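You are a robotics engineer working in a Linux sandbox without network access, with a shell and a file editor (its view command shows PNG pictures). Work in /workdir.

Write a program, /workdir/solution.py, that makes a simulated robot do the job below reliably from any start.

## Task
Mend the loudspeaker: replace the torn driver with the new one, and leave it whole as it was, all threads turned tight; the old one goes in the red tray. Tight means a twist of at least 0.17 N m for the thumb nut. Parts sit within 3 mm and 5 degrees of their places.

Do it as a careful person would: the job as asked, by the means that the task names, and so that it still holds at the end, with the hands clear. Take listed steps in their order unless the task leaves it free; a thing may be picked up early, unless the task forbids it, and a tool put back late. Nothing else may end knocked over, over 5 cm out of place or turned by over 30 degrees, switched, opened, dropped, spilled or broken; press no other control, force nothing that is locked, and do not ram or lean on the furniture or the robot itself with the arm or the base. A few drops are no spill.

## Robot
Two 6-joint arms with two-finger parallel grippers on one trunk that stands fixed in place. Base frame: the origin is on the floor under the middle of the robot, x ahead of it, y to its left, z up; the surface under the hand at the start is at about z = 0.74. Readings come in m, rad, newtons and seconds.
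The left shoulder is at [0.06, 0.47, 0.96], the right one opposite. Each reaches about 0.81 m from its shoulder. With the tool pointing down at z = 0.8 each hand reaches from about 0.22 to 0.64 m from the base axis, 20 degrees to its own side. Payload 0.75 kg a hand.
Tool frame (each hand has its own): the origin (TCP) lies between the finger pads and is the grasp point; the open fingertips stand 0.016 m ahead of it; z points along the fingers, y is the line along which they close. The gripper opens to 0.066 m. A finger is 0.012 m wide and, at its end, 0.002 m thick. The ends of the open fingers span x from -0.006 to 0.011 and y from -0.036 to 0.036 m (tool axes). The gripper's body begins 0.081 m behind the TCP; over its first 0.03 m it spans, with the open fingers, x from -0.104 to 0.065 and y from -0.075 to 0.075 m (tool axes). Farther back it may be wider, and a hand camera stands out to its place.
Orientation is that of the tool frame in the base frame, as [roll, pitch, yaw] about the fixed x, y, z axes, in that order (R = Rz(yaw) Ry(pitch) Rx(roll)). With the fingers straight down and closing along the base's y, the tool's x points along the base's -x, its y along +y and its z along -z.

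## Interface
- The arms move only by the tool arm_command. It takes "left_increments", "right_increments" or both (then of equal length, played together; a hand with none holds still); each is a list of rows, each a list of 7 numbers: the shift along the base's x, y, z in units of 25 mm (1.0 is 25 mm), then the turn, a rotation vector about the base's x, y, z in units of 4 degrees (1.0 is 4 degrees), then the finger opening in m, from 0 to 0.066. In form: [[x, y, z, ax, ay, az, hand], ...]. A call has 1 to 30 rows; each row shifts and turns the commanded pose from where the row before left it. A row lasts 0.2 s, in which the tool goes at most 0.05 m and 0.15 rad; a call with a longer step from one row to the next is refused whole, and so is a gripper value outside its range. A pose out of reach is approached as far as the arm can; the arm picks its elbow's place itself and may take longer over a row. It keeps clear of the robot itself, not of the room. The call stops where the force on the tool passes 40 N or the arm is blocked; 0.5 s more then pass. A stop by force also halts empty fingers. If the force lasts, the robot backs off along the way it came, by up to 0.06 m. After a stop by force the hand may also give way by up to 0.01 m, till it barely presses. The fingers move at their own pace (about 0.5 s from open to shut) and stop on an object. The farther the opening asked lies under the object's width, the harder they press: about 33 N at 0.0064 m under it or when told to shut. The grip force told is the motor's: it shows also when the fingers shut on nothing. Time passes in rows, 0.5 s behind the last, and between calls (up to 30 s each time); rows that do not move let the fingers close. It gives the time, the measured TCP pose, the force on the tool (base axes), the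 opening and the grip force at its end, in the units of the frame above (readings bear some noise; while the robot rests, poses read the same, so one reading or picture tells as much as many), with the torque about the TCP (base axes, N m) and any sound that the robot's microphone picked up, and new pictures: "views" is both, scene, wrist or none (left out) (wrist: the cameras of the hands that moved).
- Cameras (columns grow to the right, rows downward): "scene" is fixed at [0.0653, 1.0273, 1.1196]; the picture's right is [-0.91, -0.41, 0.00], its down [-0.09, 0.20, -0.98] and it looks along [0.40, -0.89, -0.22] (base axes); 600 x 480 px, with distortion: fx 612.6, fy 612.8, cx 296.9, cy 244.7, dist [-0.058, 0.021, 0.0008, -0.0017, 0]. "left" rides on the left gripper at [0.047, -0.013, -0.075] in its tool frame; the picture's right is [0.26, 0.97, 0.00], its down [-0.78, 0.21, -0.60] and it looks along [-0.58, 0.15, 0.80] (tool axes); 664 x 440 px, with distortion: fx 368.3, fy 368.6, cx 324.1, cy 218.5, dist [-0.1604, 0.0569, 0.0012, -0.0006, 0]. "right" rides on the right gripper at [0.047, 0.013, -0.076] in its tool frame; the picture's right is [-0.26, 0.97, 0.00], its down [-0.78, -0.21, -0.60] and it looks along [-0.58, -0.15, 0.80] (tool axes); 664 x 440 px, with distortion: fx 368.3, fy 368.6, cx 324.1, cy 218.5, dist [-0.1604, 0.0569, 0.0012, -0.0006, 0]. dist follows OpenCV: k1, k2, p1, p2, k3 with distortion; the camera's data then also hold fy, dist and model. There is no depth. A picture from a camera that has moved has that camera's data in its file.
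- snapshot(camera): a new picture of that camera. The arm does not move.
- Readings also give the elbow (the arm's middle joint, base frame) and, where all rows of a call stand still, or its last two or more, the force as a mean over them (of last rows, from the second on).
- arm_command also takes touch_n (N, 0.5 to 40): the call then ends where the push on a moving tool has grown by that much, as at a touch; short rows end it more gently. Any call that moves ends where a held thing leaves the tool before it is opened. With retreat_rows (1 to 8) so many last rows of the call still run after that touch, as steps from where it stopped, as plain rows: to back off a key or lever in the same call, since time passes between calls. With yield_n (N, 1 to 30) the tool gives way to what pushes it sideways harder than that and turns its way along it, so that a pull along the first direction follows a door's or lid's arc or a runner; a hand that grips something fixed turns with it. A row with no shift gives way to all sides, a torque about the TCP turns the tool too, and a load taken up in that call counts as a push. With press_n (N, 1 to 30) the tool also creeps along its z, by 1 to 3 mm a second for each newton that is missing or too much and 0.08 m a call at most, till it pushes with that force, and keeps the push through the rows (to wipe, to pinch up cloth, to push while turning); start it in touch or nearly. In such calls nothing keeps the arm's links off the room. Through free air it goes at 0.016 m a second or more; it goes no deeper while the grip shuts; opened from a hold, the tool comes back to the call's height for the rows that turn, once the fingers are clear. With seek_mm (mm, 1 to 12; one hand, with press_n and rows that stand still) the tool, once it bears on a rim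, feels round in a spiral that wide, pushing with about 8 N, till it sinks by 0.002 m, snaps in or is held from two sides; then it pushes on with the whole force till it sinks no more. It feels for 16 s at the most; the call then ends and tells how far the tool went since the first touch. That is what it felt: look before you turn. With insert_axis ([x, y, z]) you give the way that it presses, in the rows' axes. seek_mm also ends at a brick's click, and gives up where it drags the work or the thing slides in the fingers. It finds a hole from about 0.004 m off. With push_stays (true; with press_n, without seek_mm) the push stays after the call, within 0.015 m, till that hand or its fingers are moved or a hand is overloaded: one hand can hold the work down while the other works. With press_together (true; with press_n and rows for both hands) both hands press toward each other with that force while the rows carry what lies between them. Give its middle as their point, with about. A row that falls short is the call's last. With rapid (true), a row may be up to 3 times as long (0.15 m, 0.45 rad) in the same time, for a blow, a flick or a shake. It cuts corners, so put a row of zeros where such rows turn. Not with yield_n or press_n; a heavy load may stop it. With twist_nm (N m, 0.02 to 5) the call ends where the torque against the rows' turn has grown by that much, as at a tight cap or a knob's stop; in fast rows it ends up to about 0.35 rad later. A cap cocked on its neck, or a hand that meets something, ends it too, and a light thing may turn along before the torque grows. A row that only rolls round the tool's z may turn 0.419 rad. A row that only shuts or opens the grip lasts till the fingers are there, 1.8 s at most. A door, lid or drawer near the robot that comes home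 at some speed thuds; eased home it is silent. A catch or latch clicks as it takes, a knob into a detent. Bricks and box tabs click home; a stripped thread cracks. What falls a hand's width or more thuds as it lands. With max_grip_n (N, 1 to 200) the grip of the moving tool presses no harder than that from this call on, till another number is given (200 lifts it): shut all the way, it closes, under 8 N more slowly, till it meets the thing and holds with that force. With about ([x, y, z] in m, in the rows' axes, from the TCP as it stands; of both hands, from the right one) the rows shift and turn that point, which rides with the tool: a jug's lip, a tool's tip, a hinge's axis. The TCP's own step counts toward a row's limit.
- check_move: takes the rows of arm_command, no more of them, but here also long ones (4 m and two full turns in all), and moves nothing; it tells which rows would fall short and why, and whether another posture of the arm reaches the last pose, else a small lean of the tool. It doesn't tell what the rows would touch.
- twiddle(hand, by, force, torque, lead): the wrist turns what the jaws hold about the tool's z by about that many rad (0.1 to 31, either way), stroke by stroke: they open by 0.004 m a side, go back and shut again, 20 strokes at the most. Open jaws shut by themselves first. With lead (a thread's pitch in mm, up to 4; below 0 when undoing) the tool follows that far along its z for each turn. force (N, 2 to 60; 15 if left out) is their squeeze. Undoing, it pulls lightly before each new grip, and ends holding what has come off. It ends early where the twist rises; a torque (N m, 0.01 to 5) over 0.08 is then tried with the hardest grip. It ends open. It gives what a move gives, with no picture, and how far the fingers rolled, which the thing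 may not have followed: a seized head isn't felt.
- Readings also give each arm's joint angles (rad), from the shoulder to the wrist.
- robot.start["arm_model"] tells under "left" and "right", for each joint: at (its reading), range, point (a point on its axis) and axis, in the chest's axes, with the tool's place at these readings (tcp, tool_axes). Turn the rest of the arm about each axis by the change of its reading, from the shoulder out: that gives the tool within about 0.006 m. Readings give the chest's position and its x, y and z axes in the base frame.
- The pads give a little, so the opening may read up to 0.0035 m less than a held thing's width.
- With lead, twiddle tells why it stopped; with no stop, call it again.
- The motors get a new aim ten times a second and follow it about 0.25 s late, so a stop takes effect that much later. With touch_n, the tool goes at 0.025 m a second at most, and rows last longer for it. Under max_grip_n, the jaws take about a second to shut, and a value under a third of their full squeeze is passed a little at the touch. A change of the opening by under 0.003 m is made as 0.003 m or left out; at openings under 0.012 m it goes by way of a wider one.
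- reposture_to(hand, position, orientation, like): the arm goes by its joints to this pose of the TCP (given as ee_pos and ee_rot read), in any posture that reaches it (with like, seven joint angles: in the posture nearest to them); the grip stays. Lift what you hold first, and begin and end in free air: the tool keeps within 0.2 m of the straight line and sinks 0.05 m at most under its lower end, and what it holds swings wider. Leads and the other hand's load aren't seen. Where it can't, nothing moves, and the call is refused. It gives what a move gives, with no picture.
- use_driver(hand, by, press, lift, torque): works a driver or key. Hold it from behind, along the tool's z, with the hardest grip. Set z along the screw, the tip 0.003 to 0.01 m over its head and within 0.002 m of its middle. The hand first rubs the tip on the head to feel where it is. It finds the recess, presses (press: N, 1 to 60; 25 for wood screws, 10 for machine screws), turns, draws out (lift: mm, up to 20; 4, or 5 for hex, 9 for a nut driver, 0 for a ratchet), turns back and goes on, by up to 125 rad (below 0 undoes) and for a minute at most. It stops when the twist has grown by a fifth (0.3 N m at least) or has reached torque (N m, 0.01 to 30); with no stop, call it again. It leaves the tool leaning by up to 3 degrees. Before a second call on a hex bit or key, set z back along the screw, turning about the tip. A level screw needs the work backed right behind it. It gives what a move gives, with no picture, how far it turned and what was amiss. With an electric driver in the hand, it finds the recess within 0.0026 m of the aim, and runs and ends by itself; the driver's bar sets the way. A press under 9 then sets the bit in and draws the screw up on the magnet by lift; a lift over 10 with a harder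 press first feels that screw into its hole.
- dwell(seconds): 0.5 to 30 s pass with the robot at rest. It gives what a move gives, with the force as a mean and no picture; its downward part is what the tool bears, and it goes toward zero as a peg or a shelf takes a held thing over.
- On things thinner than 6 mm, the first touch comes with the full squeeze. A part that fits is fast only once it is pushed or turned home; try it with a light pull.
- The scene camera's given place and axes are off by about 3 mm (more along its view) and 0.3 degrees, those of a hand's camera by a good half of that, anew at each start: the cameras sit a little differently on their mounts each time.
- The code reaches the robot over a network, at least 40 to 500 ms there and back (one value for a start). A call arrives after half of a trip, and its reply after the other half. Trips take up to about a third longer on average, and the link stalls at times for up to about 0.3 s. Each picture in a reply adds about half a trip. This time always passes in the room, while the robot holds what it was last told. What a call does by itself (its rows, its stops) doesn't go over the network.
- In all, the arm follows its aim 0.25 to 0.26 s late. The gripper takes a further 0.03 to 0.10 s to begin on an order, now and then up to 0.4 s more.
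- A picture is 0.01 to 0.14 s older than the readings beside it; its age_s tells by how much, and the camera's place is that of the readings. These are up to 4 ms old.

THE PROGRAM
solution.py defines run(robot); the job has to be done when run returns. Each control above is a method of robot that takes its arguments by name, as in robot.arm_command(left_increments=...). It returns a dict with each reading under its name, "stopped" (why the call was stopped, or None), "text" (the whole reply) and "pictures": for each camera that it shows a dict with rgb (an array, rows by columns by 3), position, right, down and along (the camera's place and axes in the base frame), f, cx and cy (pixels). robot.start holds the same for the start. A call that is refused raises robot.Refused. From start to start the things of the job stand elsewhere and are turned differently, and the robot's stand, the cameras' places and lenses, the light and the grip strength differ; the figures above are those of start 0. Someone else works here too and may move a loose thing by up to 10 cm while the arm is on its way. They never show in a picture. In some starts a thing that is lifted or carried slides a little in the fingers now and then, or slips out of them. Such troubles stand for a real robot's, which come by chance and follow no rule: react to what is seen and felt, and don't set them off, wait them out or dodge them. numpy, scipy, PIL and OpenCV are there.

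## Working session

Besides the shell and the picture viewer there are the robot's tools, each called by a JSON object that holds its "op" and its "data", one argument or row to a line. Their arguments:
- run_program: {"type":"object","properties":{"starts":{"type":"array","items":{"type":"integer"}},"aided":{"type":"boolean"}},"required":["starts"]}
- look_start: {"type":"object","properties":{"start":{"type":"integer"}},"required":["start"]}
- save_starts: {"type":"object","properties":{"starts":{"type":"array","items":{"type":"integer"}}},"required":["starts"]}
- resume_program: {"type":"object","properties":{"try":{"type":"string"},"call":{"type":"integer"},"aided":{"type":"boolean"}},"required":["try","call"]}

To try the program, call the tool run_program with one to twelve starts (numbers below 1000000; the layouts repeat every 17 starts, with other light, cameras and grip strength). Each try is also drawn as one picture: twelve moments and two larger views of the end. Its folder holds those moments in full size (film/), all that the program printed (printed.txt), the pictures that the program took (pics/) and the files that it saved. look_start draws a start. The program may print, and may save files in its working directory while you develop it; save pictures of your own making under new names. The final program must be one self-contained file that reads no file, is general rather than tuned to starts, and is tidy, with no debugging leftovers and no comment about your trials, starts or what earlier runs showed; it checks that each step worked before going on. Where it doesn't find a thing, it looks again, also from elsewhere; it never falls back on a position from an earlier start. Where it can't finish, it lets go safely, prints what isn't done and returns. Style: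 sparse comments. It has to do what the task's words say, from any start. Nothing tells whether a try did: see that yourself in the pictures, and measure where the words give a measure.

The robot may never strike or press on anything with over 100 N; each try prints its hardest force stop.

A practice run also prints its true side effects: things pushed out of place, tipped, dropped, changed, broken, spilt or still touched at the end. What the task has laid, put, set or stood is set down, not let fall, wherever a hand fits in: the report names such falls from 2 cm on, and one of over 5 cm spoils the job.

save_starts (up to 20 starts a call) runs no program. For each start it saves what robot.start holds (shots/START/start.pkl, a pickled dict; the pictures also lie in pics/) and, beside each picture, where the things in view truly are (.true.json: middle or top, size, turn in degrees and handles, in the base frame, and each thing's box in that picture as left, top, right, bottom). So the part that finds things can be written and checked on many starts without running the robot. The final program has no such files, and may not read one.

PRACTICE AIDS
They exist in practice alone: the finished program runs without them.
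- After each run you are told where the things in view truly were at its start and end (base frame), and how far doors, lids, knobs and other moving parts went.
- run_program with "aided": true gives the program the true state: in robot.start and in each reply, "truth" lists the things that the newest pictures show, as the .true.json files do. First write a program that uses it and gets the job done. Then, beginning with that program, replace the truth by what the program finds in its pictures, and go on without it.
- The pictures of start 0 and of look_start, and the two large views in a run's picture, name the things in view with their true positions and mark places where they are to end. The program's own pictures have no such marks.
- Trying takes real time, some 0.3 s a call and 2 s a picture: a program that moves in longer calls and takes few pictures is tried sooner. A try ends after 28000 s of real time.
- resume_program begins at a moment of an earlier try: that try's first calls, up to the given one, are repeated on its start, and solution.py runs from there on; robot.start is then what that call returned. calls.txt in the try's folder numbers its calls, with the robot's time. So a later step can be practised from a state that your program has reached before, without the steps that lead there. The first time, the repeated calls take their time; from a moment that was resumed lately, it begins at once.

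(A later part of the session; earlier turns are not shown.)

```bash
cd /workdir && cat src/d_arm.py
```

```text
# ---------------------------------------------------------------- the arms

JOINTS = [0, 1, 3, 4, 5, 6]
DOWN = np.diag([-1.0, 1.0, -1.0])
OPEN = 0.066
PAD = np.array([2.5, 0, 11]) * MM
EASY_LOAD, MOST_LOAD = 1.0, 1.11


class Trouble(Exception):
    pass


def pointing(heading, lean=0.0):
    """Tool axes: the camera looks toward heading and the fingers lean that way from straight down."""
    return turn(Z * heading) @ turn(-Y * lean) @ DOWN


def holding(point, axes, pad=PAD):
    return pose(point - axes @ pad, axes)


def heading_of(tool):
    return np.arctan2(-tool[0, 1], tool[1, 1])


class Chain:
    """The joints of one arm, counted the same way round for both."""

    def __init__(self, model, chest):
        axes = unit(np.array(model["axis"])[JOINTS]) @ chest[:3, :3].T
        self.tool = chest @ pose(model["tcp"], Rotation.from_matrix(np.array(model["tool_axes"]).T).as_matrix())
        self.signs = np.sign([axes[0, 2], 1, 1, 1, 1, axes[5] @ self.tool[:3, 2]])
        self.zero = np.array(model["at"])[JOINTS] * self.signs
        self.axes = axes * self.signs[:, None]
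        self.points = apply(chest, np.array(model["point"])[JOINTS])
        self.shoulder, elbow, wrist = self.points[[1, 2, 4]]
        self.upper, self.fore = np.linalg.norm(elbow - self.shoulder), np.linalg.norm(wrist - elbow)
        self.wrist_in_tool = apply(inv(self.tool), wrist)

    def frames(self, q):
        """The tool's pose, and each joint's axis and a point on it."""
        where, axes, points = np.eye(4), np.empty((6, 3)), np.empty((6, 3))
        for j in range(6):
            axes[j], points[j] = where[:3, :3] @ self.axes[j], apply(where, self.points[j])
            spin = turn(self.axes[j] * (q[j] - self.zero[j]))
            where = where @ pose(self.points[j] - spin @ self.points[j], spin)
        return where @ self.tool, axes, points

    def at(self, q):
        return self.frames(q)[0]

    def jacobian(self, q):
        tool, axes, points = self.frames(q)
        return tool, np.r_[axes.T, np.cross(axes, tool[:3, 3] - points).T]

    def slack(self, tool):
        """How much farther the arm could stretch."""
        return self.upper + self.fore - np.linalg.norm(apply(tool, self.wrist_in_tool) - self.shoulder)

    def limbs(self, tool):
        """The level way toward the wrist, and where the elbow and the wrist are from the shoulder."""
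        wrist = apply(tool, self.wrist_in_tool) - self.shoulder
        out, far = unit(wrist * [1, 1, 0]), np.linalg.norm(wrist)
        fold = np.arccos(min((self.upper ** 2 + far ** 2 - self.fore ** 2) / (2 * self.upper * far), 1))
        slope = np.arcsin(wrist[2] / far) + fold
        return out, self.upper * (out * np.cos(slope) + Z * np.sin(slope)), wrist

    def load(self, tool, laden):
        """The moment of the weights about the shoulder, in kg m."""
        out, elbow, wrist = self.limbs(tool)
        return out @ (0.92 * elbow + 0.95 * wrist + (0.23 + 0.33 * laden) * (tool[:3, 3] - self.shoulder))

    def bend(self, tool):
        """The angle between the forearm and the fingers. A straight wrist can't steer."""
        _, elbow, wrist = self.limbs(tool)
        return np.arccos(np.clip(unit(wrist - elbow) @ tool[:3, 2], -1, 1))

    def azimuth(self, place):
        return np.arctan2(place[1] - self.shoulder[1], place[0] - self.shoulder[0])

    def distances(self, places):
        return np.linalg.norm((places - self.shoulder)[..., :2], axis=-1)

    def solve(self, target, q):
        q = np.array(q, float)
        for _ in range(50):
            tool, jacobian = self.jacobian(q)
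            miss = np.r_[turn_of(target[:3, :3] @ tool[:3, :3].T), target[:3, 3] - tool[:3, 3]]
            change = np.linalg.solve(jacobian.T @ jacobian + 1e-5 * np.eye(6), jacobian.T @ miss)
            q += change * min(1, 0.4 / max(np.abs(change).max(), 1e-9))
            q[2] = max(q[2], 0.22)
            if np.abs(change).max() < 1e-5:
                break
        q[5] = wrap(q[5])
        return q


class Calibration:
    """A Kalman filter over where the cabinet stands and how the arms and their cameras differ from the readings."""

    OFFSET, SAG, MOUNT, LOCAL = slice(0, 6), slice(6, 12), slice(12, 18), slice(18, 24)
    CABINET = slice(48, 52)
    LOCAL_SIGMA = np.r_[np.full(3, 0.2 * DEG), np.full(3, 0.6 * MM)]

    def __init__(self):
        arm = np.r_[np.array([0.6, 0.6, 0.8, 1.5, 1.5, 2.0]) * DEG, np.array([0, 1.5, 2, 3, 3, 0]) * DEG + 1e-6,
                    np.full(3, 0.25 * DEG), np.full(3, 2 * MM), self.LOCAL_SIGMA]
        self.state = np.zeros(52)
        self.covariance = np.diag(np.r_[arm, arm, np.ones(4)] ** 2)

    def cabinet(self, state=None):
        x, y, z, yaw = (self.state if state is None else state)[self.CABINET]
        return level((x, y, z), yaw)

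    def set_cabinet(self, place, yaw):
        self.state[self.CABINET] = np.r_[place, yaw]
        self.covariance[self.CABINET] = self.covariance[:, self.CABINET] = 0
        self.loosen_cabinet(6 * MM, 1.5 * DEG, 2 * MM)

    def loosen_cabinet(self, side, yaw, height=0.0):
        self.covariance[self.CABINET, self.CABINET] += np.diag([side, side, height, yaw]) ** 2

    def drift(self, first, keep):
        at = np.arange(first, first + 24)[self.LOCAL]
        self.state[at] *= keep
        self.covariance[at] *= keep
        self.covariance[:, at] *= keep
        self.covariance[at, at] += (1 - keep ** 2) * self.LOCAL_SIGMA ** 2

    def expect(self, function):
        """The pose that a function of the state gives, its covariance, and its slopes."""
        where = function(self.state)
        back = inv(where)
        slopes = np.array([six_of(back @ function(self.state + 1e-6 * e)) / 1e-6 for e in np.eye(52)]).T
        return where, slopes @ self.covariance @ slopes.T + spread(0.03, 0.03, 0.1, 0.1), slopes

    def learn(self, expected, found, doubt):
        where, covariance, slopes = expected
        gain = self.covariance @ slopes.T @ np.linalg.inv(covariance)
        self.state += gain @ six_of(inv(where) @ found)
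        self.covariance -= gain @ (covariance - doubt) @ gain.T
        self.covariance = (self.covariance + self.covariance.T) / 2


class Arm:
    """Moves one hand to true poses, allowing for calibration and for the joints' sag and friction."""

    WINDUP = np.array([40, 40, 70, 40, 50, 40]) * 1e-3
    JUMP = np.array([1.2, 2.5, 4, 3, 3, 3]) * 1e-3

    def __init__(self, robot, side, calibration):
        self.robot, self.side, self.calibration = robot, side, calibration
        self.first = 0 if side == "left" else 24
        self.sign = 1 if side == "left" else -1
        start = robot.start
        chest = pose(start["chest position"], Rotation.from_matrix(np.array(start["chest axes"]).T).as_matrix())
        self.chain = Chain(start["arm_model"][side], chest)
        self.q = None
        self.take(start)
        self.told_mount = inv(self.read) @ Picture(start["pictures"][side]).told
        self.opening, self.laden = OPEN, False
        self.lose_aim()

    def take(self, reply):
        self.read = pose(reply[self.side + "_ee_pos"],
                         Rotation.from_euler("xyz", reply[self.side + "_ee_rot"]).as_matrix())
        self.width = reply[self.side + "_gripper_width"]
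        self.force = np.array(reply.get(self.side + "_mean force", reply[self.side + "_ft_force"]))
        self.torque = np.array(reply[self.side + "_ft_torque"])
        self.stopped = reply["stopped"] or ("out of reach" if "out of reach" in reply["text"] else None)
        q = np.array(reply[self.side + "_joint angles"])[JOINTS] * self.chain.signs
        q = self.chain.solve(self.read, q)
        if self.q is not None:
            self.calibration.drift(self.first, np.exp(-0.02 - np.abs(q - self.q) @ [8, 5, 3, 3, 3, 1.5]))
        self.q = q

    def lose_aim(self):
        """After a stop the commanded pose can only be guessed, till the next reposture."""
        self.aim, self.aim_known = self.chain.at(self.q + self.band(self.q)[1]), False

    def own(self, state):
        return (self.calibration.state if state is None else state)[self.first:self.first + 24]

    def error(self, q, state=None):
        """The true tool pose in the frame of the pose that is read."""
        own = self.own(state)
        tool, axes, points = self.chain.frames(q)
        masses = np.array([tool[:3, 3], (points[2] + points[4]) / 2, points[4], *[(points[5] + tool[:3, 3]) / 2] * 3])
        levers = (np.cross(masses - points, -Z) * axes).sum(1) / [1, 0.3, 0.3, 0.3, 0.3, 1]
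        bent = self.chain.at(q + own[Calibration.OFFSET] + own[Calibration.SAG] * levers)
        return inv(tool) @ bent @ nudge(own[Calibration.LOCAL])

    def tool(self, state=None):
        return self.read @ self.error(self.q, state)

    def mount(self, state=None):
        return self.told_mount @ nudge(self.own(state)[Calibration.MOUNT])

    def camera(self, state=None):
        return self.tool(state) @ self.mount(state)

    def plan(self, target):
        """The joint readings at which the tool is truly at the target."""
        q, reading = self.q, target
        if np.linalg.norm(six_of(inv(self.read) @ target)) > 0.5:
            q = np.array([self.chain.azimuth(target[:3, 3]), 0.4, 1.4, 0, 1.3, 0])
        for _ in range(2):
            q = self.chain.solve(reading, q)
            reading = target @ inv(self.error(q))
        return self.chain.solve(reading, q)

    def reaches(self, target, slack=13 * MM):
        return self.chain.slack(target) > slack

    def allows(self, target):
        """Tells whether the wrist's joints keep off their ends there."""
        return (np.abs(self.plan(target)[3:] - [0, 0.18, 0]) < [2.8, 1.9, 2.9]).all()

    def within_reach(self, target, slack):
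        """The target, drawn in toward the shoulder or pushed away from it where need be."""
        out = unit((target[:3, 3] - self.chain.shoulder) * [1, 1, 0])
        target = shifted(target, out * max(0.22 - (target[:3, 3] - self.chain.shoulder) @ out, 0))
        for _ in range(200):
            target = target if self.reaches(target, slack) else shifted(target, -2 * MM * out)
        return target

    def lean_for(self, place, point, slack):
        """The least lean at which a point of the tool gets to a place."""
        heading = self.chain.azimuth(place)
        return next((lean for lean in np.arange(50) * DEG
                     if self.reaches(holding(place, pointing(heading, lean), point), slack)), np.inf)

    def call(self, control, **arguments):
        try:
            self.take(getattr(self.robot, control)(**arguments))
        except self.robot.Refused as refusal:
            raise Trouble(f"the {self.side} arm refused a move: {refusal}")
        if self.stopped:
            self.lose_aim()
            raise Trouble(f"the {self.side} arm fell short: {self.stopped}")

    def rows(self, aims, openings=None, **options):
        """Leads the commanded pose through the given poses."""
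        openings = [self.opening] * len(aims) if openings is None else openings
        self.opening = openings[-1]
        steps = []
        for a, b, opening in zip([self.aim] + aims, aims, openings):
            shift, spin = b[:3, 3] - a[:3, 3], turn_of(b[:3, :3] @ a[:3, :3].T)
            roll = np.linalg.norm(np.cross(spin, a[:3, 2])) < 1e-5
            count = int(max(np.linalg.norm(shift) / 0.048, np.linalg.norm(spin) / (0.418 if roll else 0.145))) + 1
            steps += [[*shift / count / 0.025, *spin / count / (4 * DEG), opening]] * count
        for at in range(0, len(steps), 30):
            self.call("arm_command", **{self.side + "_increments": np.array(steps[at:at + 30]).tolist()},
                      views="none", **options)
        self.aim = aims[-1]

    def band(self, q):
        """The least and the greatest lead of the command over the joints at which friction holds them still."""
        load = self.chain.load(self.chain.at(q), self.laden)
        rising = np.interp(load, [0.2, 0.9, 1.05, 1.14], [-14, -39, -51, -63])
        sinking = np.interp(load, [0.5, 0.9, 1.1], [-2, -7, -13])
        return np.array([[-2, rising, -15 - 6 * self.laden, -3, -3, -3],
                         [2, sinking, -2 - 6 * self.laden, 3, 3, 3]]) * 1e-3

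    def eased(self, high=0.0):
        """The command under which the arm pushes least. A grip tends to lift the hand, so it errs downward."""
        least, most = self.band(self.q)
        share = np.clip(0.6 + 0.06 * high / MM, 0.45, 0.85)
        return self.chain.at(self.q + least + (most - least) * [0.5, share, 0.5, 0.5, 0.5, 0.5])

    def lead(self, q, least=0.004):
        """The joint angles to command, so that the joints come to rest at q."""
        change, (low, high) = q - self.q, self.band(q)
        lag = (self.chain.solve(self.aim, self.q) - self.q).clip(low - self.WINDUP, high + self.WINDUP)
        lag[1] = max(lag[1], low[1] - 0.008)
        wanted = np.where(change > 0, high, low)
        share = np.where((wanted - lag) * change > 0, np.abs(change) / least, np.abs(change) / 0.05 - 0.5)
        return q + lag + (wanted - lag) * share.clip(0, 1)

    def reposture(self, target):
        """Goes by the joints, in free air."""
        q = self.lead(self.plan(target))
        aim = self.chain.at(q)
        self.call("reposture_to", hand=self.side, position=aim[:3, 3].tolist(),
                  like=np.insert(q * self.chain.signs, 2, 0).tolist(),
                  orientation=Rotation.from_matrix(aim[:3, :3]).as_euler("xyz").tolist())
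        self.aim, self.aim_known = aim, True

    def regain_aim(self):
        if not self.aim_known:
            self.reposture(self.tool())

    def move(self, target, opening=None, pace=0.025, most_lead=np.inf):
        """One straight move. Its first row takes up the friction, so that all joints start together.

        A wide turn follows the joints. That tilts the hand on the way, so it is lifted by what a held part may dip.
        """
        if opening is not None:
            self.opening = opening
        q = self.plan(target)
        last = self.lead(q)
        first = self.q + last - q
        last[1] = max(last[1], self.q[1] - most_lead)
        start, end = self.chain.at(first), self.chain.at(last)
        shift, spin = end[:3, 3] - start[:3, 3], turn_of(inv(start) @ end)
        rolled = np.abs(last - first)[[0, 3, 5]].sum()
        wide = rolled > 1.5
        heave = (first[1] - last[1]) * (self.chain.load(self.read, self.laden) > EASY_LOAD)
        count = int(max(np.linalg.norm(shift) / pace, (wide * rolled + np.linalg.norm(spin)) / 0.13, heave / 0.02)) + 1
        aims = []
        for t in np.linspace(0, 1, count + 1):
            straight = start[:3, :3] @ turn(t * spin)
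            axes = self.chain.at(first + t * (last - first))[:3, :3] if wide else straight
            dip = 0.08 * np.linalg.norm((axes @ straight.T)[2, :2])
            aims.append(pose(start[:3, 3] + t * shift + Z * dip, axes))
        self.rows(aims + [end])

    def rolled(self, by, start):
        """Commanded poses that turn the wrist alone, clockwise from above."""
        return [start @ level((0, 0, 0), by * t) for t in np.linspace(0, 1, int(abs(by) / 0.417) + 2)[1:]]

    def miss(self, target, point=PAD):
        """How far a point of the tool is from where the target puts it, and the tool's turn from the target."""
        tool = self.tool()
        return apply(target, point) - apply(tool, point), turn_of(target[:3, :3] @ tool[:3, :3].T)

    def errors(self, target, point, limits):
        """The turn and the shift that are missing (outward, sideways, up) in units of the limits, and their slopes."""
        ways = turn(Z * self.chain.azimuth(target[:3, 3])).T
        shift, spin = self.miss(target, point)
        tool, slopes = self.chain.jacobian(self.q)
        slopes[3:] -= cross_matrix(tool[:3, :3] @ point) @ slopes[:3]
        scale = np.kron(np.eye(2), ways) / (np.array(limits) * np.repeat([DEG, MM], 3))[:, None]
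        return scale @ np.r_[spin, shift], scale @ slopes

    def correct(self, target, point, limits):
        """Moves only the joints that help, since every joint that is moved jumps a little."""
        error, slopes = self.errors(target, point, limits)
        weights = (slopes ** 2).sum(0)
        best = np.inf, None
        for used in np.array(list(np.ndindex((2,) * 6)))[1:]:
            free = slopes * used
            change = np.linalg.solve(free.T @ free + np.diag(0.01 * weights), free.T @ error)
            cost = ((error - slopes @ change) ** 2).sum() + weights @ (used * self.JUMP ** 2 + 0.01 * change ** 2)
            if change[1] >= 0 or self.chain.load(self.read, self.laden) < MOST_LOAD:
                best = min(best, (cost, change), key=lambda option: option[0])
        change = best[1] * min(1, 0.1 / np.abs(best[1]).max())
        if np.abs(change).max() > 5e-4:
            self.rows([self.chain.at(self.lead(self.q + change, least=0.001))])

    def settle(self, target, point, limits, tries=5):
        """The limits are in degrees and millimetres."""
        for left in range(tries, -1, -1):
            error = self.errors(target, point, limits)[0]
            if max(np.hypot(*error[:2]), abs(error[2]), np.hypot(*error[3:5]), abs(error[5])) < 1:
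                return True
            if left:
                self.correct(target, point, limits)
        return False

    def rise(self):
        """The joint change for each metre that the shoulder alone lifts the tool, and a steep way close to that."""
        way = self.chain.jacobian(self.q)[1][3:, 1]
        slant = way[:2] / way[2]
        return np.eye(6)[1] / way[2], np.r_[slant / max(np.linalg.norm(slant) / 0.25, 1), 1]

    def climb(self, target, point):
        """Goes up in steps: a loaded shoulder stalls if it is led too far, and the hand then drifts inward."""
        out, aside = turn(Z * self.chain.azimuth(target[:3, 3])) @ X, 0.5 * MM
        for _ in range(7):
            left = self.miss(target, point)[0][2]
            if left < 4 * MM:
                break
            step = shifted(target, -Z * (left - 16 * MM) * (left > 22 * MM))
            self.move(shifted(step, out * aside), pace=0.008, most_lead=0.074)
            aside = np.clip(aside + 0.7 * self.miss(step, point)[0] @ out, -5 * MM, 5 * MM)

    def sink(self, target, point=PAD, short=1 * MM, limits=(2, 2, 2, 1.2, 1.2, 1.5)):
        """Goes down in steps till the point is that close above the target, or held up. No limits, no steering."""
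        if -self.miss(target, point)[0][2] > 13 * MM + max(short, 0):
            self.move(shifted(target, self.rise()[1] * (7 * MM + max(short, 0))), pace=0.012)
        gaps = []
        while len(gaps) < 14:
            gaps.append(-self.miss(target, point)[0][2])
            if gaps[-1] < short:
                return True
            back = 2 if self.force[2] > 7 else 4
            if len(gaps) >= back and gaps[-back] - gaps[-1] < 0.4 * MM * back:
                break
            down, (joints, way) = np.clip(gaps[-1] - short, 2 * MM, 4 * MM), self.rise()
            if limits and np.abs(self.errors(shifted(target, way * gaps[-1]), point, limits)[0][2:]).max() > 1:
                self.correct(shifted(target, way * (gaps[-1] - down)), point, limits)
            else:
                self.rows([self.chain.at(self.lead(self.q - joints * down, least=0.001))])
        return False

    def holds(self, part):
        return abs(self.width - part.width) < 4 * MM

    def grip(self, opening):
        self.rows([self.eased()] * 3, [self.opening, opening, opening])

    def picture(self, reply=None):
        picture = Picture((reply or self.robot.snapshot(camera=self.side))["pictures"][self.side])
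        picture.cover(self.mount(), self.width)
        picture.camera = self.camera()
        return picture

    def calibrate_mount(self, reply):
        """Finds the camera's place on the hand from the fingers in its picture. Tells whether they were seen."""
        picture = Picture(reply["pictures"][self.side])
        expected = self.calibration.expect(lambda state: inv(self.mount(state)))
        fit = Fit()
        fit.add("camera", np.eye(4), spread(1e-3, 1e-3, 1e-3, 1e-3))
        fit.add("fingers", *expected[:2], fingers_shape(self.width), on="camera")
        fit.view(picture, "camera", ["fingers"])
        fit.solve()
        seen = fit.share("fingers") > 0.68
        if seen:
            self.calibration.learn(expected, fit.between("camera", "fingers"), fit.doubt("camera", "fingers"))
        return seen
```

```bash
cd /workdir && sed -n 377,470p runs/057_start101/log.txt | cut -c1-210
```

```text
===== 6 take_off_sleeve right sleeve
--- grasp right sleeve left cost 19 lean 12 rel -0 heading -45 gap 5.7 slack 35 load 0.91 0.2s
  #195 t473 arm_ l n7 d[ -38.2 -137.6  -12.8] r19  -> [463.6  33.4 929.2] F[-4.1  3.6 -1. ] T[0.01, 0.03, -0.02] w30.9 g0
      miss [ 1.2  3.3 -0.3] [0.1 0.4 0.2] dq [-235.   87. -163.   -9. -146.   26.] lag [  3.   5. -38.  -4.  11.   5.] slack 25 load 0.90
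  look #196 l 3.6s cab 0.78/175 jump [ 0.06 -0.00 -0.08 |  -0.25   0.27  -0.11] rs:0.75/63 td:0.72/474 nd:0.75/535
  #197 t474 arm_ l n1 d[ 4.7 -0.2  0.8] r1  -> [468.3  34.1 929.5] F[-4.4  4.7 -1.3] T[0.0, 0.03, 0.01] w30.9 g0
      corr [0.1 0.4 0.1 0.8 3.3 0. ] > [-0.1  0.9  0.1 -1.9 -0.7 -0.3] cmd [  6.  -0.   0.  -0. -17.   3.] got [  6.   6. -11.  -2.  -4.   5.] lag [  3.  -0. -27.  -2.  -2.   4.]
  #198 t475 arm_ l n1 d[-2.   2.1 -0.7] r1  -> [469.   34.1 929.7] F[-0.1  0.5 -0.1] T[0.0, -0.04, 0.05] w30.9 g0
      corr [-0.1  0.9  0.1 -1.9 -0.7 -0.3] > [-0.   1.1  0.1 -2.4 -1.2 -0.5] cmd [ 0. -0.  0. -0. 15. -0.] got [ 1. -2.  3.  1. -6.  1.] lag [  2.   1. -30.  -3.  18.   2.]
  #199 t476 arm_ l n1 d[-3.2  0.3 -0.5] r1  -> [465.7  35.8 928.1] F[-3.6  5.4 -0.6] T[-0.08, -0.12, -0.01] w30.9 g0
      corr [-0.   1.1  0.1 -2.4 -1.2 -0.5] > [ 0.3 -0.1  0.1  1.3  0.1  1.2] cmd [-0. -0.  0. 11. 12.  0.] got [-0.  3. -3.  6. 21. -1.] lag [  2.  -2. -27.   2.  10.   3.]
    sink from [  1.   -0.9 -53.7]
  #200 t478 arm_ l n6 d[ -0.2   0.6 -53.2] r1  -> [465.9  37.1 879.5] F[ 1.2 -0.9  2.3] T[0.02, 0.07, 0.01] w27.0 g0
      miss [ 2.4 -0.9  3.5] [ 0.  -0.4  0.1] dq [   0.   20.  124.   -5. -139.   -0.] lag [ -2.   2. -19.  -5.   4.  -6.] slack 35 load 0.91
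  #201 t479 arm_ l n1 d[ 0.8 -4.1 -3.1] r1  -> [465.5  35.2 872.4] F[-3.6  3.1  0.6] T[0.08, 0.06, 0.01] w27.0 g0
      corr [ 0.  -0.4  0.1  2.2 -0.9 -3.5] > [ 0.6 -0.4 -0.3  1.1  0.8  3.6] cmd [  0.   7.   0.  12. -20.   0.] got [ -0.  12.   1.   8. -12.  -6.] lag [ -2.  -4. -20.  -1.  -4.  -0.]
    sink True [ 1.2 -0.1  2.1]
  #202 t481 arm_ l n3 d[-0.9  2.3  5.8] r0  -> [466.8  35.8 872.2] F[ 1.2 -1.5  0.1] T[-0.01, -0.04, 0.0] w13.7 g33
  #203 t482 arm_ l n5 d[ 0.9 -2.2 29.6] r2  -> [466.4  35.5 886. ] F[ 2.1 -1.9 -2.7] T[-0.13, -0.07, 0.0] w13.7 g33
      miss [ 0.6 -0.1  2.2] [ 0.   0.  -0.2] dq [ -0. -10. -27.   2.  37.   6.] lag [ -2. -38. -26.   2.  13.   7.] slack 33 load 0.91
  #204 t484 arm_ l n5 d[-0.2 -0.  15.7] r0  -> [466.5  35.2 900. ] F[ 4.2 -3.4 -7.6] T[0.08, -0.05, 0.02] w5.2 g33
      miss [ 0.5 -0.   2. ] [-0.  -0.1  0. ] dq [ -0.  -5. -38.  -0.  44.   4.] lag [ -2. -39. -30.   2.  14.   6.] slack 29 load 0.91
  #205 t486 arm_ l n5 d[-0.4  0.5 14.3] r0  -> [465.8  39.1 904.1] F[ -0.1   2.4 -12.9] T[-0.14, -0.06, 0.01] w5.2 g34
      miss [ 4.1 -2.2 12. ] [ 0.1 -1.2  0. ] dq [  5.   2. -19.   3.  37.   4.] lag [ -7. -44. -52.  -0.  21.  -1.] slack 28 load 0.91
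  #206 t488 arm_ l n5 d[ -2.   -0.6 -17.6] r3  -> [461.9  35.7 903.1] F[ -5.7   6.6 -12.4] T[-0.13, -0.04, 0.03] w5.2 g34
      miss [ 7.2  3.  17.1] [-0.  -2.7  0.4] dq [ -9.  29. -53.  -2.  50.  -4.] lag [ -2. -24. -36.  -2.   6.  -4.] slack 23 load 0.92
  #207 t490 arm_ l n5 d[ 9.3 -2.3 24.3] r4  -> [472.7  39.3 911.3] F[ -4.2   6.6 -16.1] T[-0.1, 0.12, 0.02] w5.3 g33
      miss [ 4.1 -7.4  7.7] [ 0.2 -1.4 -1.2] dq [ 18.   2. -30.   2.   6. -10.] lag [-11. -48. -40.  -4.  -9.   4.] slack 21 load 0.92
  #208 t491 arm_ l n5 d[-5.9 -4.6 13.9] r1  -> [469.4  33.3 922.3] F[ -3.5   5.  -17.1] T[-0.12, 0.05, -0.02] w5.7 g33
      miss [ 1.4 -0.9  4.4] [ 0.  -0.8  0.1] dq [-11.   1. -37.  -0.  25.  12.] lag [-13. -57. -31.  -5.  -7.   0.] slack 18 load 0.92
  #209 t492 arm_ l n3 d[ -4.6   3.7 -11.3] r1  -> [461.2  25.6 917.4] F[ 10.5 -13.1  -5.2] T[-0.12, 0.13, -0.03] w5.5 g33
      miss [-0.7 10.5  9.3] [-0.  -0.5  1.1] dq [-19.  -8.  31.  -2. -30.  -2.] lag [  5. -64.  -2.  -4.   1.  -4.] slack 20 load 0.92
  look #210 l 3.9s cab 0.23/150 jump [ 0.00  0.00 -0.00 |  -0.00   0.00   0.00] rs:0.36/26 td:0.46/646 nd:0.76/613 
      held right sleeve [-0.47 11.71  0.61 |   4.12   0.11  20.56] in cab [ 0.24  0.42 -46.56 |  -5.10 -76.96  49.20]
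PRINT Trying again, as the right sleeve has left the fingers
  #211 t495 arm_ l n3 d[ -2.3  -3.1 -23.7] r2  -> [461.3  25.4 916.3] F[ 1.3 -1.6  0.1] T[-0.04, -0.09, 0.0] w27.4 g0
  #212 t496 arm_ l n3 d[-0.1  0.2  8. ] r0  -> [460.2  26.  921.6] F[-2.2  2.  -1.5] T[-0.09, -0.09, -0.01] w27.4 g0
      miss [1.3 0.4 5.7] [ 0.  -0.4 -0. ] dq [ -1.   2. -21.   0.  27.  -1.] lag [  0. -13. -35.  -2.  19.  -0.] slack 19 load 0.92
  look #213 l 2.1s cab 0.36/184 jump [ 0.00  0.10 -3.41 |  -1.62  -1.92  -0.36] td:0.11/529 nd:0.76/492
  #214 t499 arm_ l n3 d[-24.4  19.3   8.5] r2  -> [437.3  45.1 924.4] F[ 4.7 -4.7  0.3] T[0.05, 0.06, 0.0] w66.0 g0
      miss [0.1 0.4 2.9] [ 0.3 -0.1  0.2] dq [  -7. -143.  252.    1.  -89.   26.] lag [ -4. -39.  -9.  -9.   4.  -1.] slack 43 load 0.86
  look #215 l 3.0s cab 0.28/215 jump [ 0.00  0.00 -0.00 |   0.00  -0.00   0.00] td:0.11/714 nd:0.73/326
    seek #215 right sleeve 0.67 31 [ 0.04 -0.24  0.00 | 509.13 130.69 849.35] tilt 0 moved [ 0.04 -0.24  0.00 |   0.48  -0.41  -0.38]
    seek #215 right sleeve 0.48 7 [ 0.11  0.17 -0.00 | 468.92 147.65 850.16] tilt 0 moved [ 0.11  0.17 -0.00 |   0.19   0.58   0.42]
  #216 t503 arm_ l n6 d[ 60.1  97.2 -10.8] r14  -> [496.1 142.8 923.6] F[-1.3  0.8 -1.2] T[-0.07, -0.03, 0.03] w66.0 g0
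      miss [ 0.3 -3.3  4.3] [-0.3  0.1 -0.4] dq [197.   2.  -8. -12. 125.  -5.] lag [ -2. -10. -31.  -3.  19.   2.] slack 42 load 0.86
  look #217 l 2.4s cab 0.33/207 jump [ 0.00 -0.00  0.00 |  -0.00   0.00   0.00] ls:0.10/92 td:0.10/558
    seek #217 right sleeve 0.68 31 [-0.26 -0.23  0.00 | 508.97 128.95 850.22] tilt 0 moved [-0.26 -0.23  0.00 |  -0.11  -0.21   0.48]
    seek #217 right sleeve 0.68 31 [-0.27 -0.29  0.00 | 509.03 128.93 850.13] tilt 0 moved [-0.27 -0.29  0.00 |  -1.27  -0.38   0.40]
RECOVER right sleeve astray [-0.27 -0.29  0.00 | 509.03 128.93 850.13] tilt 0
     TRUTH spacer sleeve [0.503, 0.13, 0.861] -99.0 0
     TRUTH spacer sleeve [0.456, 0.002, 0.865] -128.0 0
     TRUTH loudspeaker cabinet [0.461, 0.069, 0.816] -94.0 0
--- grasp right sleeve left cost 40 lean 8 rel -0 heading -45 gap 2.5 slack 57 load 0.87 3.1s
  #218 t508 arm_ l n4 d[ 9.1 -8.9 12.6] r10  -> [504.  132.4 926.9] F[ 4.9 -3.6  0.4] T[0.06, 0.03, 0.04] w30.9 g0
      miss [1.6 1.  2.4] [ 0.1 -0.2 -0. ] dq [  3. -18.  25.  28. -88. 152.] lag [  3. -35. -15.   1.   3.   5.] slack 45 load 0.86
  look #219 l 1.9s cab 0.27/216 jump [ 0.00 -0.00  0.00 |  -0.00   0.00   0.00] ls:0.11/98 rs:0.80/74 td:0.11/555
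    sink from [  1.9   0.1 -56.2]
  #220 t511 arm_ l n6 d[  0.9   1.1 -67.4] r2  -> [506.2 133.6 877.9] F[ 0.1 -0.4  1.8] T[0.03, 0.07, 0.0] w27.0 g0
      miss [ 0.7 -1.   1.4] [ 0.1 -0.   0. ] dq [   4.   37.   99.    2. -139.    9.] lag [ 0. -6. -8. -2.  1.  1.] slack 57 load 0.86
  #221 t511 arm_ l n1 d[ 0.1 -2.5 -3.8] r1  -> [506.1 131.5 873.9] F[-0.3 -0.9  1.3] T[0.09, 0.05, -0.01] w27.0 g0
      corr [ 0.1 -0.   0.   0.7 -1.  -4. ] > [ 0.6  0.  -0.3 -0.5  0.8  0. ] cmd [ -0.   7.   0.  10. -11.   0.] got [-0.  8. -0.  9. -9. -3.] lag [ 0. -6. -8. -1. -0.  4.]
  #222 t512 arm_ l n1 d[-0.2  0.2 -2. ] r0  -> [506.  131.1 871.3] F[ 0.1 -0.3  1.8] T[0.08, 0.04, 0.0] w27.0 g0
    sink True [-0.2  1.7 -0.5]
  #223 t513 arm_ l n1 d[-0.1  1.6 -0.2] r0  -> [506.2 132.1 870.3] F[-0.3 -0.4  0.9] T[-0.01, -0.01, 0.01] w27.0 g0
      corr [ 0.8 -0.  -0.2 -1.2  1.2 -0.5] > [ 0.5 -0.1 -0.2 -0.7  0.2  0.5] cmd [-0. -0.  0. -7.  5.  0.] got [-0.  0.  2. -5. -1. -1.] lag [  1.  -7. -12.  -5.  10.   3.]
  #224 t515 arm_ l n3 d[ 1.  -2.2  6.1] r1  -> [505.5 131.3 870. ] F[-0.2  0.1  0. ] T[0.01, -0.03, -0.01] w13.7 g33
  #225 t516 arm_ l n5 d[ 0.6  1.1 70.7] r1  -> [505.8 130.9 927. ] F[ 1.1 -1.4 -2.6] T[-0.06, -0.08, 0.01] w13.7 g33
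      miss [-0.1  1.3  1.5] [ 0.1 -0.   0.1] dq [   1.  -39. -121.    1.  161.    0.] lag [  4. -39. -18.  -2.   7.   2.] slack 43 load 0.86
  look #226 l 1.8s cab 0.15/193 jump [-0.00  0.00 -0.00 |   0.00   0.00  -0.00] ls:0.12/99 rs:0.76/110 td:0.12/596 
      held right sleeve [-0.30  8.04  0.18 |   5.20   0.09  20.97] in cab [-0.23  0.19 -41.51 |  37.68  34.78  57.98]
  #227 t519 arm_ l n4 d[ 31.2   2.2 -17.8] r12  -> [538.4 134.6 926.7] F[-5.4  3.6 -0.6] T[-0.08, -0.05, -0.01] w13.7 g33
      miss [ 0.6 -2.4  0.8] [ 0.2  0.2 -0.2] dq [  30.  124. -227.  -26.   95. -175.] lag [ -2.   1. -33.  -6.  15.  -5.] slack 21 load 0.91
  look #228 l 1.6s cab 0.39/213 jump [-0.02  0.02 -0.33 |   0.08  -0.53   0.21] rs:0.77/110 td:0.07/235 
      held right sleeve [-0.27  7.86  0.18 |   5.17   0.08  20.92] in cab [-0.27 -0.29 -29.66 |  69.41  41.20  57.60]
    sink from [ -0.6  -3.2 -57.6]
  #229 t522 arm_ l n7 d[ -2.1  -2.5 -58.8] r1  -> [536.6 131.7 871.9] F[-0.7  1.3  0.1] T[0.05, -0.02, -0.01] w13.7 g33
      miss [1.4 0.6 4.8] [-0.1 -0.4 -0.2] dq [  -8.   34.  118.   -7. -140.   -8.] lag [ -0.  -3. -13.  -3.   4.   1.] slack 31 load 0.91
  #230 t523 arm_ l n1 d[ 2.  -1.4 -2. ] r1  -> [538.5 130.4 870. ] F[-0.1 -0.3  1.4] T[0.02, 0.07, 0.0] w13.7 g33
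      corr [-0.1 -0.4 -0.2  1.1  0.6 -2.2] > [-0.2  0.1  0.1 -1.4  0.6 -0.4] cmd [ -0.   4.   0.   0. -14.   7.] got [ -0.   4.  -1.  -0. -12.   5.] lag [ -0.  -3. -12.  -3.   2.   3.]
  #231 t524 arm_ l n1 d[-1.3  0.9 -2. ] r1  -> [538.4 130.5 869.9] F[-3.2  2.6  1.8] T[-0.07, -0.07, 0.0] w13.7 g34
      corr [-0.2  0.1  0.1 -1.6  0.6 -2. ] > [-0.2  0.   0.1 -1.4  0.6 -1.9] cmd [-0.  3.  0.  0.  7.  0.] got [ 0.  1. -3.  0.  3.  0.] lag [-0. -2. -9. -3.  5.  3.]
  #232 t525 arm_ l n1 d[-0.2  0.2 -2. ] r0  -> [538.3 130.6 869.8] F[ 1.5 -0.5  7. ] T[0.02, 0.08, 0.01] w13.7 g33
  #233 t526 arm_ l n1 d[-0.2  0.2 -2. ] r0  -> [538.4 130.7 869.7] F[ 2.  -1.8 12.6] T[0.08, 0.18, 0.01] w13.7 g33
    sink False [-0.7  1.  -0.7]
  #234 t527 arm_ l n3 d[ 2.2 -2.  14.9] r2  -> [537.9 129.9 869.3] F[ 0.8 -0.5 -0.1] T[-0.04, -0.03, 0.01] w26.7 g0
  #235 t529 arm_ l n7 d[-0.5  0.3 71. ] r1  -> [538.2 128.8 926.4] F[ 0.3 -0.4 -1.9] T[-0.08, -0.05, -0.01] w26.7 g0
      miss [-0.7  0.7  0.6] [0.1 0.4 0.1] dq [  -1.  -20. -153.    1.  167.    1.] lag [  2. -35. -27.  -1.  16.   2.] slack 18 load 0.91
  look #236 l 2.4s cab 0.36/204 jump [-0.02  0.02 -0.11 |  -0.57  -1.77   0.22] rs:0.70/95 td:0.10/224
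     TRUTH spacer sleeve [0.535, 0.128, 0.861] -89.0 0
     TRUTH spacer sleeve [0.456, 0.002, 0.865] -128.0 0
     TRUTH loudspeaker cabinet [0.461, 0.069, 0.816] -94.0 0
=== CHECKPOINT 6 at call 236, wall 1397 {'reposture_to': 29, 'arm_command': 1062, 'snapshot': 185}
===== 7 hand_over torn driver
```

```bash
cd /workdir && for s in 85 89; do ls runs/056_start$s; ls runs/056_start$s/pics | tail -8; cat runs/056_start$s/printed.txt; done; cat mont.py; cat harness.py | head -150
```

```text
calls.txt
film
film.png
pics
printed.txt
solution.py
592_left.json
592_left.png
596_left.json
596_left.png
609_left.json
609_left.png
622_left.json
622_left.png
Trying again, as the right arm fell short: stopped in row 1 (right hand): the held thing left the tool; the commanded pose is now the measured one
The loudspeaker is mended and the torn driver is in the red tray.
calls.txt
film
film.png
pics
printed.txt
solution.py
551_left.json
551_left.png
567_left.json
567_left.png
580_left.json
580_left.png
592_left.json
592_left.png
Trying again, as the right nut cannot be brought to its place
Trying again, as the right nut cannot be brought to its place
The loudspeaker is mended and the torn driver is in the red tray.
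import sys,cv2,numpy as np
def mont(out,files,cols=2,scale=1.0,crop=None):
    ims=[]
    for f in files:
        im=cv2.imread(f) if isinstance(f,str) else f
        if crop: im=im[crop[1]:crop[3],crop[0]:crop[2]]
        if ims and not crop: im=cv2.resize(im,(ims[0].shape[1],ims[0].shape[0]))
        else: im=cv2.resize(im,None,fx=scale,fy=scale,interpolation=cv2.INTER_CUBIC if scale>1 else cv2.INTER_AREA)
        im=im.copy()
        if isinstance(f,str): cv2.putText(im,f.split('/')[-1][:-4],(3,im.shape[0]-5),0,0.45,(0,255,0),1)
        ims.append(im)
    while len(ims)%cols: ims.append(np.zeros_like(ims[0]))
    cv2.imwrite(out,np.vstack([np.hstack(ims[i:i+cols]) for i in range(0,len(ims),cols)]))
if __name__=='__main__':
    crop=None; a=sys.argv[1:]
    if a[3].count(',')==3: crop=list(map(int,a.pop(3).split(',')))
    mont(a[0],a[3:],int(a[1]),float(a[2]),crop)
import sys, pickle, time, os, traceback
sys.path.insert(0,'/workdir')
import lib
from viz import *
LOG=open('log.txt','w')
def say(*a): print(*a,file=LOG,flush=True)
def both(*a): say('PRINT',*a); print(*a)
lib.print=both
class Rec:
    """records the replies; pictures go to PNG"""
    def __init__(s,robot): s.r=robot; s.start=robot.start; s.Refused=robot.Refused; s.n=0; s.wall={}; s.t0=time.time(); s.f=open('rec.pkl','wb'); s.dump('start',{},robot.start); s.truth=robot.start.get('truth',[]); s.known={}
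    def dump(s,name,k,r):
        r=dict(r); r['pictures']={c:dict(p,rgb=cv2.imencode('.png',p['rgb'])[1]) for c,p in r.get('pictures',{}).items()}
        pickle.dump((name,k,r),s.f); s.f.flush()
    def __getattr__(s,name):
        def call(**k):
            t0=time.time(); r=getattr(s.r,name)(**k); s.wall[name]=s.wall.get(name,0)+time.time()-t0; s.n+=1; s.dump(name,k,r); s.last=r
            if r.get('truth'): s.truth=r['truth']
            h=k.get('hand') or next((x[:-11] for x in k if x.endswith('_increments')),None)
            if h and name!='check_move':
                opt={a:b for a,b in k.items() if not a.endswith('increments') and a not in('views','hand','position','orientation','like')}
                rows=np.array(k.get(h+'_increments',[[0]*7])); d=rows.sum(0)
                extra=[l for l in r['text'].split('\n') if not l.startswith(('time_s','left_','right_','chest','left joints','right joints','truth'))]
                say(f"  #{s.n} t{r['time_s']:.0f} {name[:4]} {h[0]} n{len(rows)} d{(d[:3]*25).round(1)} r{np.linalg.norm(d[3:6])*4:.0f} {opt or ''} -> {(np.array(r[h+'_ee_pos'])*1000).round(1)} F{np.round(r.get(h+'_mean force',r[h+'_ft_force']),1)} T{r[h+'_ft_torque']} w{r[h+'_gripper_width']*1000:.1f} g{r[h+'_grasp_force']:.0f}",*extra)
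            return r
        return call
    def show(s,*names):
        for t in s.truth:
            if 'centre' in t and any(n in t['name'] for n in names): say('     TRUTH',t['name'],t['centre'],t['yaw'],t['tilt'])
def hook(rec):
    os.makedirs('ov',exist_ok=True); old=lib.Bench.look; solve=lib.Fit.solve; last=[None]
    def keep(self,*a): last[0]=self; return solve(self,*a)
    lib.Fit.solve=keep
    def look(self,arm,*a,**k):
        c0=inv(arm.camera())@self.cabinet; t=time.time()
        p=old(self,arm,*a,**k); f=last[0]
        cv2.imwrite(f'ov/{rec.n:04d}.jpg',overlay(f,scale=1.5))
        say(f'  look #{rec.n} {arm.side[0]} {time.time()-t:.1f}s cab {f.share("cabinet"):.2f}/{f.support["cabinet"][1]:.0f} jump',f6(inv(c0)@inv(arm.camera())@self.cabinet),' '.join(f'{p.name[0]}{p.name.split()[-1][0]}:{p.share:.2f}/{p.sought:.0f}' for p in self.parts if p.sought>0),*[f'turns {self.turns_from_seat(p):.2f}' for p in self.nuts if p.on=='studs' and p.sought>100],*[f'\n      held {p.name} '+f6(p.where@pose(axes=DOWN))+' in cab '+f6(inv(self.cabinet)@self.place_of(p)) for p in self.parts if p.on is arm])
        return p
    lib.Bench.look=look
    oldk=lib.Bench.seek
    def seek(self,picture,part,where,doubt):
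        r=oldk(self,picture,part,where,doubt); r[0]>.4 and say(f'    seek #{rec.n}',part.name,'%.2f %.0f'%r[:2],f6(r[2]),'tilt %.0f'%(tilt_of(r[2])/DEG),'moved',f6(inv(where)@r[2])); return r
    lib.Bench.seek=seek
    oldg=lib.Job.choose_grasp
    def choose(self,arm,part,*a):
        t=time.time(); c,g,y=oldg(self,arm,part,*a)
        if g is not None:
            s=y
            say(f'--- grasp {part.name} {arm.side} cost {c:.0f} lean {tilt_of(g@pose(axes=DOWN))/DEG:.0f} rel {heading_of(g)/DEG:.0f} heading {heading_of(s@g)/DEG:.0f} gap',round(self.clearance(part,s@g,part.width+.012)/MM,1),'slack %.0f load %.2f'%(arm.chain.slack(s@g)/MM,arm.chain.load(s@g,part.foot>0)),f'{time.time()-t:.1f}s')
        return c,g,y
    lib.Job.choose_grasp=choose
    olds=lib.Arm.sink
    def sink(self,target,point=PAD,*a,**k):
        say('    sink from',(self.miss(target,point)[0]/MM).round(1)); r=olds(self,target,point,*a,**k); say('    sink',r,(self.miss(target,point)[0]/MM).round(1)); return r
    lib.Arm.sink=sink
    oldm=lib.Arm.move
    def move(self,target,*a,**k):
        q0=self.q; oldm(self,target,*a,**k); s,r=self.miss(target); A=turn(Z*self.chain.azimuth(target[:3,3]))
        say('      miss',(s@A/MM).round(1),(r@A/DEG).round(1),'dq',((self.q-q0)*1000).round(),'lag',((self.chain.solve(self.aim,self.q)-self.q)*1000).round(),'slack %.0f load %.2f'%(self.chain.slack(self.read)/MM,self.chain.load(self.read,self.laden)))
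    lib.Arm.move=move
    oldc=lib.Arm.correct
    def correct(self,target,point,limits):
        q0=self.q; a0=self.chain.solve(self.aim,q0); e0=self.errors(target,point,[1]*6)[0]; oldc(self,target,point,limits); e=self.errors(target,point,[1]*6)[0]; a=self.chain.solve(self.aim,q0)
        say('      corr',e0.round(1),'>',e.round(1),'cmd',((a-a0)*1000).round(),'got',((self.q-q0)*1000).round(),'lag',((a-self.q)*1000).round())
    lib.Arm.correct=correct
    oldt=lib.Job.spin
    def spin(self,arm,nut,by):
        t=self.turns_from_seat(nut); c=self.cabinet; r=oldt(self,arm,nut,by); say('    spin %.2f -> %.2f miss'%(t,self.turns_from_seat(nut)),(arm.miss(self.on_nut(arm,nut),ON_AXIS*Z)[0]@turn(Z*arm.chain.azimuth(arm.read[:3,3]))/MM).round(1),'lean %.1f slack %.0f swing %.2f cab'%(np.arccos(-arm.tool()[2,2])/DEG,arm.chain.slack(arm.read)/MM,self.swing(arm,nut)),(six_of(inv(c)@self.cabinet)[[3,4,2]]/[MM,MM,DEG]).round(1)); return r
    lib.Job.spin=spin
    oldr=lib.Job.recover
    def recover(self,part):
        try: oldr(self,part)
        finally: say('RECOVER',part.name,part.on if isinstance(part.on,str) else 'held',f6(self.place_of(part)),'tilt %.0f'%(tilt_of(self.place_of(part))/DEG)); rec.show('cab',part.name.split()[-1])
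    lib.Job.recover=recover
def checkpoint(rec,b,name):
    for o in [b]+b.arms: o.robot=None
    pickle.dump((rec.n,b),open(f'ck_{name}.pkl','wb'))
    for o in [b]+b.arms: o.robot=rec
    say(f'=== CHECKPOINT {name} at call {rec.n}, wall {time.time()-rec.t0:.0f}',{k:round(v) for k,v in rec.wall.items()})
def resume(robot,path):
    rec=Rec(robot); hook(rec); rec.n,b=pickle.load(open('/workdir/runs/'+path,'rb'))
    for o in [b]+b.arms: o.robot=rec
    for a in b.arms:
        if a.side+'_ee_pos' in robot.start: assert np.abs(a.read[:3,3]-robot.start[a.side+'_ee_pos']).max()<.004,('wrong call; want',rec.n)
    import types; new=Job(types.SimpleNamespace(start=pickle.load(open('/workdir/shots/0/start.pkl','rb')))); b.cabinet_shape=new.cabinet_shape
    for p,q in zip(b.parts,new.parts):
        for k,v in vars(q).items():
            if k not in vars(p) or k in('shape','hold','width','foot','holes','headings'): setattr(p,k,v)
    for a,c in zip(b.arms,new.arms): a.chain.upper,a.chain.fore=c.chain.upper,c.chain.fore
    for k,v in vars(new).items():
        if k not in vars(b): setattr(b,k,v)
    return rec,b
def begin(robot):
    rec=Rec(robot); hook(rec); b=Job(rec); b.survey(); rec.show('cab','new','tray')
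    for p in b.new,b.tray: say('  found',p.name,p.on,f6(p.where))
    return rec,b
def go(rec,b,first=0,last=99):
    for i,(_,step,part) in list(enumerate(b.steps()))[first:last+1]:
        say('=====',i,step.__name__,part.name)
        try: b.insist(step,part)
        except Trouble as t: both('TROUBLE in',i,step.__name__,part.name,t); rec.show('nut','cab','sleeve','guard','driver'); b.stand_clear(); return
        except Exception: both('CRASH',traceback.format_exc()); return
        rec.show('cab',part.name.split()[-1],*['tray']*(part is b.torn)); checkpoint(rec,b,str(i))
    b.stand_clear()
    both('DONE')
def resume_any(robot,pattern):
    import glob
    def off(p):
        n,b=pickle.load(open(p,'rb'))
        return max(np.abs(a.read[:3,3]-robot.start[a.side+'_ee_pos']).max() for a in b.arms)+abs(max(a.reply['time_s'] for a in b.arms)-robot.start['time_s'])*1e-4
    best=min(glob.glob('/workdir/runs/'+pattern),key=off); say('resume',best)
    return resume(robot,best[len('/workdir/runs/'):])
def inject(rec,b,chance,seed=None):
    """practice only: opens the fingers at a random moment of a carry"""
    rng=np.random.default_rng(seed if seed is not None else int(abs(rec.start['left_ee_pos'][0]+rec.start['right_ee_rot'][1])*1e7)%100000)
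    st={'left':None,'done':set()}; ol=lib.Job.lift; oc=lib.Arm.call; os_=lib.Job.fetch
    def lift(self,arm,part,source,on):
        key=(part.name,on)
        if key not in st['done']:
            st['done'].add(key)
            if rng.random()<chance(part,on):
                top=self.route(part,source,on)[0][2,3]-source[2,3]
                st.update(left=rng.uniform(0.015,top+0.015 if rng.random()<.7 else top+.06),part=part,on=on); st['d']=st['left']
        return ol(self,arm,part,source,on)
    def call(self,control,**k):
        if st['left'] is not None and control=='arm_command' and st['part'].on is self:
            rows=np.array(k[self.side+'_increments']); d=np.cumsum(np.linalg.norm(rows[:,:3],axis=1)*.025*(np.arange(len(rows))>0))
            hit=np.flatnonzero(d>st['left'])
            if len(hit):
                i=hit[0]; rows=np.vstack([rows,np.zeros((2,7))])[:i+2]; rows[i:,6]=st['part'].width+.008; st['left']=None
                z0=b.place_of(st['part'])[2,3]; k[self.side+'_increments']=rows.tolist(); oc(self,control,**k); self.lose_aim(); self.opening=rows[-1,6]
                self.take(rec.dwell(seconds=1.5)); T=[]
                for c in self.side,'scene': T+=rec.snapshot(camera=c).get('truth',[])
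                word=st['part'].name.split()[-1]; seen=set()
                for t in T:
                    if 'centre' in t and word in t['name'] and tuple(t['centre']) not in seen:
                        seen.add(tuple(t['centre'])); p=apply(inv(b.cabinet),np.array(t['centre']))
                        say('DROP',st['part'].name,'from',st['on'],'at %.0f'%(st['d']/MM),'call',rec.n,'|',t['name'],(p/MM).round(),'tilt',t['tilt'])
                checkpoint(rec,b,'drop%d'%rec.n)
                raise Trouble('a practice drop')
            st['left']-=d[-1]
        return oc(self,control,**k)
    def fetch(self,*a):
        try: return os_(self,*a)
        finally: st['left']=None
    lib.Job.lift,lib.Arm.call,lib.Job.fetch=lift,call,fetch
```

```bash
cd /workdir && ls runs/056_start85/film | tail -5; ls runs/056_start85/pics | grep png | tail -22 | tr '\n' ' '; echo; ls runs/056_start89/pics | grep png | tail -22 | tr '\n' ' '; python3 mont.py v/m.png 2 1.0 runs/056_start85/pics/622_left.png runs/056_start85/film/$(ls runs/056_start85/film | tail -1) runs/056_start89/pics/592_left.png runs/056_start89/film/$(ls runs/056_start89/film | tail -1)
```

```text
07_408s.png
08_559s.png
09_688s.png
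10_899s.png
11_987s.png
495_right.png 513_right.png 525_right.png 530_left.png 540_left.png 542_left.png 549_left.png 559_left.png 564_left.png 566_left.png 568_left.png 571_left.png 573_left.png 576_left.png 580_left.png 582_left.png 584_left.png 588_left.png 592_left.png 596_left.png 609_left.png 622_left.png 
477_right.png 483_left.png 489_left.png 491_left.png 493_left.png 501_left.png 503_left.png 506_left.png 517_left.png 522_left.png 524_left.png 526_left.png 528_left.png 531_left.png 534_left.png 536_left.png 543_left.png 546_left.png 551_left.png 567_left.png 580_left.png 592_left.png 
```

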